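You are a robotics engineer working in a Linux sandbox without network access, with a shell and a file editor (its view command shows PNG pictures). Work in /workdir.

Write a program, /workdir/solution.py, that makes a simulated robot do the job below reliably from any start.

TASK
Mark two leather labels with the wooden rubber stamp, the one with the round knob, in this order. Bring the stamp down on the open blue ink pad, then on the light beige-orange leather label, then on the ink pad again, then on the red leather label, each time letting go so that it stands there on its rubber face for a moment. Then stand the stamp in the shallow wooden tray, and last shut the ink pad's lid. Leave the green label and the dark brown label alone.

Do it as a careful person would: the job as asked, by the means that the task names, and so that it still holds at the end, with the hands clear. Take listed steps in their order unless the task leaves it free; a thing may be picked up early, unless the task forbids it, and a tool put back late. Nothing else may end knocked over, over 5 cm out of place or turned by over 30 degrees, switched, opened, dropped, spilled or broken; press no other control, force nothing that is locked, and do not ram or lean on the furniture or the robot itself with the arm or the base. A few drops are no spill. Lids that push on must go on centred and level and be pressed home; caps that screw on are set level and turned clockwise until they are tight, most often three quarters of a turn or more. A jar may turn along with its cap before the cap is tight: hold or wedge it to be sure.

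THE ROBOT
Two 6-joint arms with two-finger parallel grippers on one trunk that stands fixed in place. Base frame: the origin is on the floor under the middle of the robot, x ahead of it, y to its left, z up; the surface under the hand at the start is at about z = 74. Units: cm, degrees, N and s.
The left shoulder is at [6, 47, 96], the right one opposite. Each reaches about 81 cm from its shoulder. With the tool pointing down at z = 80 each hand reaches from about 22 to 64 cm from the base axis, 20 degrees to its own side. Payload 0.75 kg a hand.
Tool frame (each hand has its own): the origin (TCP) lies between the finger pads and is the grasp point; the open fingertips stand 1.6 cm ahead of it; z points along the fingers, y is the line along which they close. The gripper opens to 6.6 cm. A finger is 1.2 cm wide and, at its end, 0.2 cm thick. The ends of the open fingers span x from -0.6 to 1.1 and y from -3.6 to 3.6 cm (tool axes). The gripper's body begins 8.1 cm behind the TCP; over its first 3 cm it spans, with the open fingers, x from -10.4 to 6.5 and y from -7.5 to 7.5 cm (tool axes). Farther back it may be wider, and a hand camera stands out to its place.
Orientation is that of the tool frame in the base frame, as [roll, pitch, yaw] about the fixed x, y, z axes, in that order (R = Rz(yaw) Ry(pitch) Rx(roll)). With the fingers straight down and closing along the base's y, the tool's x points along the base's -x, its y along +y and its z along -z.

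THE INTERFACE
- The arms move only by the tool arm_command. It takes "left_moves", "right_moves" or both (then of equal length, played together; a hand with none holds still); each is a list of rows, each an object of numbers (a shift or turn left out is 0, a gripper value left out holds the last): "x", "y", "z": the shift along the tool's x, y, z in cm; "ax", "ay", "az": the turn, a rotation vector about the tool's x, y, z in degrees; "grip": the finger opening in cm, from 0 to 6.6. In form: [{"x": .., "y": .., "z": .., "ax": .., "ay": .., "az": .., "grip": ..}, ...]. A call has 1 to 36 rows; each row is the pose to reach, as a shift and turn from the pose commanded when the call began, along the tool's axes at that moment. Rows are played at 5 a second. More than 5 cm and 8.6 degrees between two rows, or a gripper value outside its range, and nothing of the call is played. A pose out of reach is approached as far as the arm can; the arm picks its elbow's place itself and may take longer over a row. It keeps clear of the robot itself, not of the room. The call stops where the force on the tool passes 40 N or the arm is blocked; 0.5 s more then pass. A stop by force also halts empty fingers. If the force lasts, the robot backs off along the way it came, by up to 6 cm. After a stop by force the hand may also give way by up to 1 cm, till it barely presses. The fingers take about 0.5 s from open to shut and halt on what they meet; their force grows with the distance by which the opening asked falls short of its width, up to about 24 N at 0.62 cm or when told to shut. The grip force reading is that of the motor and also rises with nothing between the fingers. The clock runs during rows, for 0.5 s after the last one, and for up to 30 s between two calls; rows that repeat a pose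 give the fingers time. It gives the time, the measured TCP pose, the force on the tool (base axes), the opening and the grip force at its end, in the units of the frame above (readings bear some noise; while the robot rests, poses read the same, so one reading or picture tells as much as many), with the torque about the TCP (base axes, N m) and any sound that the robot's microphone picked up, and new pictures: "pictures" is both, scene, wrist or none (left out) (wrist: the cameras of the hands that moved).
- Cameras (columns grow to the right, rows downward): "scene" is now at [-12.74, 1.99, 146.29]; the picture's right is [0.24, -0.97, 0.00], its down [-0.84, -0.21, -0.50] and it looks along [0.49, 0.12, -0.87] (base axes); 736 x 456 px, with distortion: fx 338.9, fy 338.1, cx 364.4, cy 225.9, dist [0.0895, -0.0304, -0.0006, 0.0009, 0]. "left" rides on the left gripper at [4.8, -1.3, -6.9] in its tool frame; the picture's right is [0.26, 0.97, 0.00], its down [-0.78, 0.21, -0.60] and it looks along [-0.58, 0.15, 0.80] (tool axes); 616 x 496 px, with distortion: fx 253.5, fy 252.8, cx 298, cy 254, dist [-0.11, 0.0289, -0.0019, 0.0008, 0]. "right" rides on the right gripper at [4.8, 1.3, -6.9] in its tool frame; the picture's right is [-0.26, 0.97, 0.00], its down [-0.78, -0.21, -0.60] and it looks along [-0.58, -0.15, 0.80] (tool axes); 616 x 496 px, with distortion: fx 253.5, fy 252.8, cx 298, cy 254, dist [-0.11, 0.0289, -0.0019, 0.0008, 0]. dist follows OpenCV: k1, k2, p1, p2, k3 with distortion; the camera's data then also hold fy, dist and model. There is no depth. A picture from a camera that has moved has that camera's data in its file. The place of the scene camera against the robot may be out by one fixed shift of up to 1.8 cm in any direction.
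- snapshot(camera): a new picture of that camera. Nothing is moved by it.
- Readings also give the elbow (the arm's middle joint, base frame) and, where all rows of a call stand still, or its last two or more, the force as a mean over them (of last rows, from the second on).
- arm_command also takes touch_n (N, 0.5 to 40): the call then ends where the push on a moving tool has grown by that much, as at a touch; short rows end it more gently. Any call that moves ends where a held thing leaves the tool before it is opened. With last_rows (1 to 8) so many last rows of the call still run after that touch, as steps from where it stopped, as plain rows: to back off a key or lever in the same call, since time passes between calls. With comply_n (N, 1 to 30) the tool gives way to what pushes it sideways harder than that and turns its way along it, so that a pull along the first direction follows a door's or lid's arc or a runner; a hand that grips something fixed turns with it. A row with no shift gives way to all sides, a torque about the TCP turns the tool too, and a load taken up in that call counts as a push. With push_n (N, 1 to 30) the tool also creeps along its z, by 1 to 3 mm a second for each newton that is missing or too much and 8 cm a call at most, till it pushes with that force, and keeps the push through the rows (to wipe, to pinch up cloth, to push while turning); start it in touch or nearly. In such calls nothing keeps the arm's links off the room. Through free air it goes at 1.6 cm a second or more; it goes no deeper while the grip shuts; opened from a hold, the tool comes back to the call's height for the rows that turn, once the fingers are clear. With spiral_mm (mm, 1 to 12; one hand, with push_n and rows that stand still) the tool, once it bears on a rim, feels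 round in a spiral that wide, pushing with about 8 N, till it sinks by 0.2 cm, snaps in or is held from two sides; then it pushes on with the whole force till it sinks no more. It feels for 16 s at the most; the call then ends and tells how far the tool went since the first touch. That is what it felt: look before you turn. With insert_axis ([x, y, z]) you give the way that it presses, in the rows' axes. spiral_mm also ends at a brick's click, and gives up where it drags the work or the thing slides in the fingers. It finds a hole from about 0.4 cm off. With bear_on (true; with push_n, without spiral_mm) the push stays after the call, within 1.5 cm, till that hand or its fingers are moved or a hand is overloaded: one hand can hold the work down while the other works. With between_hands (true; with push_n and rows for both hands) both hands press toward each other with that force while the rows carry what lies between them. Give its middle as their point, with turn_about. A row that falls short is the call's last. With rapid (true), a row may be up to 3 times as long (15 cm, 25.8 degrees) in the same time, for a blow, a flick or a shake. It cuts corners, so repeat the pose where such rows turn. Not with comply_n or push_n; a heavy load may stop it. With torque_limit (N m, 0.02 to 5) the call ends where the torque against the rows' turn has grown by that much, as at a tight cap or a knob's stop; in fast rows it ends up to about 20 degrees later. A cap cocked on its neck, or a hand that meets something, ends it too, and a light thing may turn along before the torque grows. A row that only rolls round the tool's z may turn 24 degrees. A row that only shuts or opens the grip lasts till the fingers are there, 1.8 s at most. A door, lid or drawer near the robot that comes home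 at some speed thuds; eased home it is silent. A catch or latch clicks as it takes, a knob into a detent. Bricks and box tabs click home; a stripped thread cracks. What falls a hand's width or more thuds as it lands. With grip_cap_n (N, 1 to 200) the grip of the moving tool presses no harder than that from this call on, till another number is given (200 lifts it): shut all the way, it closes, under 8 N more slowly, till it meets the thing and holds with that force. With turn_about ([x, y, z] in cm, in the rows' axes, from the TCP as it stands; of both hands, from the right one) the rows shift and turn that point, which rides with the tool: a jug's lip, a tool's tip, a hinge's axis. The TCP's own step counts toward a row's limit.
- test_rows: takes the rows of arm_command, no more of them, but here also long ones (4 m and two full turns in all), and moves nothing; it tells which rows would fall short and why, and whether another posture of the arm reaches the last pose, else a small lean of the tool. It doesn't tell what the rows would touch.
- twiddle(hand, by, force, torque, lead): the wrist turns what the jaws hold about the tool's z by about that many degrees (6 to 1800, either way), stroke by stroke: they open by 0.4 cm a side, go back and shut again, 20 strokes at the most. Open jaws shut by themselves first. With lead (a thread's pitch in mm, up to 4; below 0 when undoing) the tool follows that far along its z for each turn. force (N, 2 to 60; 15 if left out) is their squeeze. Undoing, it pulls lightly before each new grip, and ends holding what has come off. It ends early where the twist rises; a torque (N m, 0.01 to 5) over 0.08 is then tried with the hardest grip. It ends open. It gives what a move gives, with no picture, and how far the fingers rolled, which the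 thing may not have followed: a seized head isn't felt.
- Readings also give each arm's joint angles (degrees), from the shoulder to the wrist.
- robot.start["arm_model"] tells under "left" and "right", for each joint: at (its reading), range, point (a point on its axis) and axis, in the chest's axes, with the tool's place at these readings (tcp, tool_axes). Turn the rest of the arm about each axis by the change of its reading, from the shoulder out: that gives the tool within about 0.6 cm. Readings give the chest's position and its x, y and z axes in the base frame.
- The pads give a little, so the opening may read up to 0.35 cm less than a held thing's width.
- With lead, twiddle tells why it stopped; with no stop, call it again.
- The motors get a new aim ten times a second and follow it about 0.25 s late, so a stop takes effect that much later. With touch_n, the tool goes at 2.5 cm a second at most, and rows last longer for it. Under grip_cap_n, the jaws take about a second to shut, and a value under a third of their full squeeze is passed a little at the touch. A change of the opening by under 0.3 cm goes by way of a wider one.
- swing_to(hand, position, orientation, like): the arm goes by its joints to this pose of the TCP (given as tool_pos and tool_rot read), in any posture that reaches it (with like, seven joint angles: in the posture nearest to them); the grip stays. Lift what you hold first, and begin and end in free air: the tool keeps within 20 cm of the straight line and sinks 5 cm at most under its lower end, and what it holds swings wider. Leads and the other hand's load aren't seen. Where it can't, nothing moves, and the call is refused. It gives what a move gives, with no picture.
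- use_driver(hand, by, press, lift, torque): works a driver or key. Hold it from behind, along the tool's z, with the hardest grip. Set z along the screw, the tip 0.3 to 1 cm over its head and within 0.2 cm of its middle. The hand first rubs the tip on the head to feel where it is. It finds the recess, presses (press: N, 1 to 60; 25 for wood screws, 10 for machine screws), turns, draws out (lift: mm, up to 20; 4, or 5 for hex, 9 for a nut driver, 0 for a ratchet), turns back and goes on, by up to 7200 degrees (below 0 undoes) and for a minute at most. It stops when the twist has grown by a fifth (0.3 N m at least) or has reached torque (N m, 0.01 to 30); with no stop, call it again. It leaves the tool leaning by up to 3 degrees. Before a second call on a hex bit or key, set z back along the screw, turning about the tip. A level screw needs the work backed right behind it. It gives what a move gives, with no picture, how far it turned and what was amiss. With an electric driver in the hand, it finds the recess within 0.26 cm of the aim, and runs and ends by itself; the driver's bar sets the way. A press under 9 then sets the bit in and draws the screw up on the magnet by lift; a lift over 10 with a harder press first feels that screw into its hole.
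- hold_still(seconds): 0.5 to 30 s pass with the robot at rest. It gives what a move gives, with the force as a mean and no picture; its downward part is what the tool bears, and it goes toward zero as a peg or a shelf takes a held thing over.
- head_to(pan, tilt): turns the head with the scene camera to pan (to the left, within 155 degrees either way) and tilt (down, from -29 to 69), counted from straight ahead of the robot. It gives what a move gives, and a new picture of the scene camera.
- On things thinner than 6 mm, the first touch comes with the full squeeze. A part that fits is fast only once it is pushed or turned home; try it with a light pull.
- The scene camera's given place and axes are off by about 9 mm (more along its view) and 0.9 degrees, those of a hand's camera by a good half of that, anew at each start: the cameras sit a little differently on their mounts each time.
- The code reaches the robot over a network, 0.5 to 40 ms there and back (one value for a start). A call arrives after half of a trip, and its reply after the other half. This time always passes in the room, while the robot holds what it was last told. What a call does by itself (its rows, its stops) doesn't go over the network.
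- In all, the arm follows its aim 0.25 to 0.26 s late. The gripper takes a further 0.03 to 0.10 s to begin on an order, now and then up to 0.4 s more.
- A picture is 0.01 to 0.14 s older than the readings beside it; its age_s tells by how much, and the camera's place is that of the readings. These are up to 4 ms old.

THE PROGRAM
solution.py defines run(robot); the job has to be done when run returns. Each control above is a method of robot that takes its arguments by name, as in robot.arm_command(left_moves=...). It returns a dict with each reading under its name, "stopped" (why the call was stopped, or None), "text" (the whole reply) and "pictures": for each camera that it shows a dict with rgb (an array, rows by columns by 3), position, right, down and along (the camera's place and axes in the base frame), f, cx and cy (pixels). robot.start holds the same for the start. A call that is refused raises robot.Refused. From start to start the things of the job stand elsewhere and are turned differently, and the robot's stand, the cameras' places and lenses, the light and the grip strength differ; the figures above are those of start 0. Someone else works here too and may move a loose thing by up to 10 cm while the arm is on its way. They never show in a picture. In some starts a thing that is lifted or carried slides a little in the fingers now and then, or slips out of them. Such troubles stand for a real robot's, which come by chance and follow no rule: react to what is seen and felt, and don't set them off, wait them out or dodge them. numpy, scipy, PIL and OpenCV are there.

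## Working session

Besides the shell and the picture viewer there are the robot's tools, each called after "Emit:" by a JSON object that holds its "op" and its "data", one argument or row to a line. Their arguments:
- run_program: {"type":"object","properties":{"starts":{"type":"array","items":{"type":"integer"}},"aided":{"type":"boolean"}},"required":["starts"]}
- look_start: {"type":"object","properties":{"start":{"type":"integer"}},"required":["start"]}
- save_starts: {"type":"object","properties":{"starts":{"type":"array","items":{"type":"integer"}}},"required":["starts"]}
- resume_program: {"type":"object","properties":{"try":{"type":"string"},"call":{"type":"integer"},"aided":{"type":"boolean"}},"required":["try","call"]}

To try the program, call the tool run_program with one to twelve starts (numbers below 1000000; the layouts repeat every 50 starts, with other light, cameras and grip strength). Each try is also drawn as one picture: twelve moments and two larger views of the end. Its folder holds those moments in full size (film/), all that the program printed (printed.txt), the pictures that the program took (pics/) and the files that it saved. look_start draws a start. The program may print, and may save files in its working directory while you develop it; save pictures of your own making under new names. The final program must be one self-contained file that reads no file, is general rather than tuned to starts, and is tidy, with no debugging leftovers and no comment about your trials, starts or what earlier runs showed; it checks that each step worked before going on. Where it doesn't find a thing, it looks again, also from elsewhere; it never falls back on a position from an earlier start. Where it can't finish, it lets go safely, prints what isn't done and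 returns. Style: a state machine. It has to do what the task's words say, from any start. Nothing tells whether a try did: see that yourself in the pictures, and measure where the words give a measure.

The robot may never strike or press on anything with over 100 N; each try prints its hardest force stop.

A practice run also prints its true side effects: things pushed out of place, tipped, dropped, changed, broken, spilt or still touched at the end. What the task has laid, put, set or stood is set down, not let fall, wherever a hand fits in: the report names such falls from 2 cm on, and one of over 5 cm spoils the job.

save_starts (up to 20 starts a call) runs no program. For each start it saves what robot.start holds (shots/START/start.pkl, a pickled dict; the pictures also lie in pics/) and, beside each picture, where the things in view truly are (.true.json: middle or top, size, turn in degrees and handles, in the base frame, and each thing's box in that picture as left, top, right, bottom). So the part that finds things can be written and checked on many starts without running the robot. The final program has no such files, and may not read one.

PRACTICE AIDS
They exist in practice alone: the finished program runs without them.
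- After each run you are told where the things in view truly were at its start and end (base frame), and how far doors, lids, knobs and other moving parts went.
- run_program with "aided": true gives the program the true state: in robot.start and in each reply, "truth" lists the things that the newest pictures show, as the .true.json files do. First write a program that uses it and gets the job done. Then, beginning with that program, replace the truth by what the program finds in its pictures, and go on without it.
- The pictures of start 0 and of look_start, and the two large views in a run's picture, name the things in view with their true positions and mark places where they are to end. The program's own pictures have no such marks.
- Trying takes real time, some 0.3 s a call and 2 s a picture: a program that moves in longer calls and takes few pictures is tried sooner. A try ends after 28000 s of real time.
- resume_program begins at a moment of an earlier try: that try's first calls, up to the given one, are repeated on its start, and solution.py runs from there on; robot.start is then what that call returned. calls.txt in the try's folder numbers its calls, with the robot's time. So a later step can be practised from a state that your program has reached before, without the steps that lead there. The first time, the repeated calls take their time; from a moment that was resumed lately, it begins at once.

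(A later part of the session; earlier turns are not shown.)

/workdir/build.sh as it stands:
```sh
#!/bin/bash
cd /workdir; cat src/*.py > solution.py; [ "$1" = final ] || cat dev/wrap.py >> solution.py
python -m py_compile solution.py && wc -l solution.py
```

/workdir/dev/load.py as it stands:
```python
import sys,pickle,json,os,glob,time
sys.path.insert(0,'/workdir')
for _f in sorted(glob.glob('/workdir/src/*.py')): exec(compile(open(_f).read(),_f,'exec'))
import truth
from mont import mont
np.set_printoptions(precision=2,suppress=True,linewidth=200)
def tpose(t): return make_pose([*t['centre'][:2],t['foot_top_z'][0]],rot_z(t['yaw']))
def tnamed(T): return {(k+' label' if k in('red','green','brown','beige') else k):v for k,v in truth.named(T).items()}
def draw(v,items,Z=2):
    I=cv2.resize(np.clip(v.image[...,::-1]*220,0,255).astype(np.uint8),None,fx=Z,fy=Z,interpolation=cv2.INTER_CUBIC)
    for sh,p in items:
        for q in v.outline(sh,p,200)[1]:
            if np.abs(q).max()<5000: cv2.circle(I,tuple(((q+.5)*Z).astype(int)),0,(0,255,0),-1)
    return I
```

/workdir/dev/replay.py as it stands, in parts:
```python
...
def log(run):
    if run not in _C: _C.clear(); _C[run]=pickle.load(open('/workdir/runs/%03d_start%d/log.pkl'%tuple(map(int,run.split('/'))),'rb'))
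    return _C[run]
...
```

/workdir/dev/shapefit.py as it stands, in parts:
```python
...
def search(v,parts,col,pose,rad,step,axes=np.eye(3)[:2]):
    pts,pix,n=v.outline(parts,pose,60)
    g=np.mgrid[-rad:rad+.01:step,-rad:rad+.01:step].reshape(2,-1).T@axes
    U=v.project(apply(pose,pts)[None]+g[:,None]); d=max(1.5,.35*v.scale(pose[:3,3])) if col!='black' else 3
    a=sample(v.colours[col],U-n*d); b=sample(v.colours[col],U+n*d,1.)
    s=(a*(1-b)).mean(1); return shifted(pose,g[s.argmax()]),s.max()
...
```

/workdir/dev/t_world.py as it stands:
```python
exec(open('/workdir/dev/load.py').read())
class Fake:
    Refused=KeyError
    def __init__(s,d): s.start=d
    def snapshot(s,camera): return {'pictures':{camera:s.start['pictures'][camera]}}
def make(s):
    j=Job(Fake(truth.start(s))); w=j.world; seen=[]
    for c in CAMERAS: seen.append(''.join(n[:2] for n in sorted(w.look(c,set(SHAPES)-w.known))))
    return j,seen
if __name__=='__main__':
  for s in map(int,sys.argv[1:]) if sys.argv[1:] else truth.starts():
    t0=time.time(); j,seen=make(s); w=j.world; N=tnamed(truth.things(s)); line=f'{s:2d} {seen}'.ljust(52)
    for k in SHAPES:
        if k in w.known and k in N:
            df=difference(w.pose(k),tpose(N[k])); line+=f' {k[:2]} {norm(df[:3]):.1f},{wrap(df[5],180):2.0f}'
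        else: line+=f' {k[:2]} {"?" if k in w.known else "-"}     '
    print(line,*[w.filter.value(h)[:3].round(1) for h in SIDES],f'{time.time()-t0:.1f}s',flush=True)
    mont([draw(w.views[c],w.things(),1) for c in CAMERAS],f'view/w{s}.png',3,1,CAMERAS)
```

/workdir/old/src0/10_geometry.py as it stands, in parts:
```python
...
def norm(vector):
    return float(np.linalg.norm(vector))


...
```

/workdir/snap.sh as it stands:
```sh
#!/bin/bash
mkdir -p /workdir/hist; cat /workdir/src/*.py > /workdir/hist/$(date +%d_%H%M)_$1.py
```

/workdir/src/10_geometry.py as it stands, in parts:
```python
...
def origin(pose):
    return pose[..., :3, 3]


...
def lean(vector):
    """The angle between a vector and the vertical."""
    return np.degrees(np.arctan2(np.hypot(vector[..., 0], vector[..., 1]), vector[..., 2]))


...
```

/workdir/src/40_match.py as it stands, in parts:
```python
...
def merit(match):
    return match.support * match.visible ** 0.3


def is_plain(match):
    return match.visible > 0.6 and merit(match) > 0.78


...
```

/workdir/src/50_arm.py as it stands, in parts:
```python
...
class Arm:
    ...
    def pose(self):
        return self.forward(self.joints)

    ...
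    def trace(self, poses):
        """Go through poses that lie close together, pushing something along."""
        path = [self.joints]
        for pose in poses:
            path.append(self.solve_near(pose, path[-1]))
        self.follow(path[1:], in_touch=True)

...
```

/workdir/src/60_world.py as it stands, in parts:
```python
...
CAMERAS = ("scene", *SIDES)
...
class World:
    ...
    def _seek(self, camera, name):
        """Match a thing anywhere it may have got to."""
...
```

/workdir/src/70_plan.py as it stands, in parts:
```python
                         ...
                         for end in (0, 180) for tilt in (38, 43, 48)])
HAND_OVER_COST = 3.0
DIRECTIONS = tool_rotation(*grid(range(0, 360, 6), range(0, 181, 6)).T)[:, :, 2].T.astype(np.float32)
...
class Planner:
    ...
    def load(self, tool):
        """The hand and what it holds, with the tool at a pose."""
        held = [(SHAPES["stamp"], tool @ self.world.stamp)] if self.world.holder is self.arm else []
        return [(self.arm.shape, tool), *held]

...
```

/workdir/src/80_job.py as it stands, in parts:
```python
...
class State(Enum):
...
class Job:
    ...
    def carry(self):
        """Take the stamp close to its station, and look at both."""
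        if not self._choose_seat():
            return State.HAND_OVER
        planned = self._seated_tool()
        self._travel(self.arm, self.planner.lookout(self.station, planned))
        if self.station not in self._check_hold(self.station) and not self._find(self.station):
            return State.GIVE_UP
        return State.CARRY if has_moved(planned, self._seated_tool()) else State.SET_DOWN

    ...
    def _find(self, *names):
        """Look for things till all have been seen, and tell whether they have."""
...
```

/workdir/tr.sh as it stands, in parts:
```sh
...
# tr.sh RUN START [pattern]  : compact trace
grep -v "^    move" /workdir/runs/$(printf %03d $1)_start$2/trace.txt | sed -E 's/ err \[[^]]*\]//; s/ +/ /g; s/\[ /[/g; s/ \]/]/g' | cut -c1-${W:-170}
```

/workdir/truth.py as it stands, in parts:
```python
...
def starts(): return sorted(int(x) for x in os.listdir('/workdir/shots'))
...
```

```bash
cd /workdir && export OMP_NUM_THREADS=1 OPENBLAS_NUM_THREADS=1 && cat > dev/t_false.py <<'E'
__name__='x'; exec(open('/workdir/dev/t_world.py').read())
ALL=TILES.copy()
for s in truth.starts()[int(sys.argv[1])::2]:
    TILES=ALL; j,seen=make(s); w=j.world; line=''
    for c in CAMERAS:
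        for k in ('pad','tray','stamp','red label','beige label'):
            p=origin(w.pose(k)); TILES=ALL[norm((ALL-p)[:,:2],axis=1)>10]
            w.known.discard(k); m=w._seek(c,k); w.known.add(k)
            if m.visible>.55 and merit(m)>.68 and norm(origin(m.pose)-p)>8: line+=f' | {c} {k[:3]} v{m.visible:.2f} m{merit(m):.2f} {origin(m.pose).round()} {lean(m.pose[:3,2]):.0f}'+('*'*3 if is_plain(m) else '')
    if line: print(s,line,flush=True)
E
(timeout 550 python dev/t_false.py 0 > /tmp/a.txt & timeout 550 python dev/t_false.py 1 > /tmp/b.txt; wait); cat /tmp/a.txt /tmp/b.txt | sed -E 's/ +/ /g; s/\. / /g; s/\.\]/]/g'
```

```text
0 | scene sta v1.00 m0.74 [35 18 78] 107
16 | left sta v1.00 m0.69 [65 31 78] 108
18 | scene bei v0.59 m0.71 [38 16 74] 0
26 | right bei v0.58 m0.73 [30 -5 74] 0
32 | scene sta v1.00 m0.74 [38 13 78] 107
36 | left sta v1.00 m0.71 [63 31 78] 110
11 | right pad v0.84 m0.76 [ 56 -17 74] 1
13 | right bei v0.55 m0.72 [29 -6 74] 0
15 | right sta v0.56 m0.70 [45 17 78] 106
31 | left sta v1.00 m0.68 [65 14 78] 108
```

```bash
cd /workdir && python - <<'E'
from dev.ed import *
sub('80','''and not self._find(self.station):
            return State.GIVE_UP''','''and not self._find(self.station):
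            return State.SURVEY''')
E
cat > sm.py <<'E'
# sm.py RUN : one compact summary per try of a run (aided or not)
import sys,glob,re,pickle,numpy as np
for d in sorted(glob.glob('/workdir/runs/%03d_start*'%int(sys.argv[1])),key=lambda d:int(d.split('start')[1])):
    T=open(d+'/trace.txt').read().split('\n'); out=[]
    for a,b in zip(T,T[1:]):
        if a.startswith('  on ') and (b.startswith('SURVEY') or 'SETBACK' in b):
            m=re.match(r'  on (\w+).*?(True|False) \[(.*?)\] yaw (\S+)',a); e=np.hypot(*list(map(float,m[3].split()))[:2]); t=re.search(r'TRUE \[(.*?)\] foot (\S+) yaw (\S+) tilt (\S+)',a)
            out.append(f"{m[1][:1]}{'' if m[2]=='True' else '!'} {e:.1f}"+(f"/{np.hypot(*map(float,t[1].split())):.1f}" if t else '')+f" y{float(m[4]):.0f}"+(f' t{t[4]}' if t and t[4]!='0' else ''))
    ev=[]; G=pickle.load(open(d+'/log.pkl','rb')); last={}; hold=None
    for i,l in enumerate(G['looks']):
        for n,p in l['poses'].items():
            if n!='stamp' and n in last and i>4 and np.linalg.norm(p[:2,3]-last[n][:2,3])>1.5: ev.append(f'{i}:{n[:3]} jump {np.linalg.norm(p[:2,3]-last[n][:2,3]):.1f}')
            last[n]=p
        if l['holder']==l['camera'] and 'stamp' in l['wanted']:
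            if 'stamp' not in l['seen']: ev.append(f'{i}:held unseen')
            h=np.linalg.inv(l['pose'])@l['poses']['stamp']
            if hold is not None and np.linalg.norm(h[:3,3]-hold[:3,3])>.5 and not T[[k for k,x in enumerate(T) if x.startswith(f'  look {i} ')][0]+1].startswith('  on'): ev.append(f'{i}:slide {np.linalg.norm(h[:3,3]-hold[:3,3]):.1f}')
            hold=h
        else: hold=None
    ev+=[re.sub(r'\s+',' ',x)[3:70] for x in T if '!!' in x and 'thud' not in x]; th=sum('thud' in x for x in T)
    print(d.split('start')[1],'|',', '.join(out),'| HO' *('HAND_OVER' in ''.join(T)),f'thuds {th}' if th!=1 else '',*ev)
E
python sm.py 11; ./snap.sh look2; ./build.sh
```

```text
2 | p 0.2/0.2 y-0, b 0.2/0.2 y-1, p 0.2/0.2 y-1, r 0.3/0.2 y1, t 0.1/0.2 y0 | HO 
5 | p 0.1/0.2 y0, b 0.3/0.3 y0, p 0.3/0.4 y-0, r 0.1/0.0 y-1, t 2.0/2.0 y1  
6 | p 0.2/0.2 y0, b 0.2/0.2 y1, p 0.2/0.3 y1, r 0.2/0.3 y0, t 1.7/1.6 y13 | HO 
7 | p 0.9/0.9 y-2, b 0.3/0.3 y-0, p 0.1/0.1 y1, r 0.4/0.4 y0, t 0.2/0.1 y15  
9 | p 0.2/0.2 y-0, b 0.3/0.3 y-0, p 0.1/0.1 y-0, r 0.2/0.2 y-0, t 0.3/0.3 y5  
14 | p 0.2/0.2 y-1, b 0.0/0.1 y0, p 0.4/0.4 y-0, r 0.3/0.3 y-1, t 0.5/0.2 y-90 | HO 
16 | p 0.1/0.1 y-1, b 0.7/0.6 y-5, p 0.0/0.1 y-0, r! 1.1/0.5 y3, p 1.1/1.0 y-4, r 0.9/0.6 y1, t 0.1/0.1 y-85 | HO  32:red jump 1.5 45:red jump 1.7  102 right hand out of reach, approached as far as the arm can: row
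17 | p 0.8/0.8 y1, b 0.3/0.4 y0, p 0.3/0.3 y0, r 0.3/0.3 y-1, t 1.5/1.4 y-38  
1602 solution.py
```

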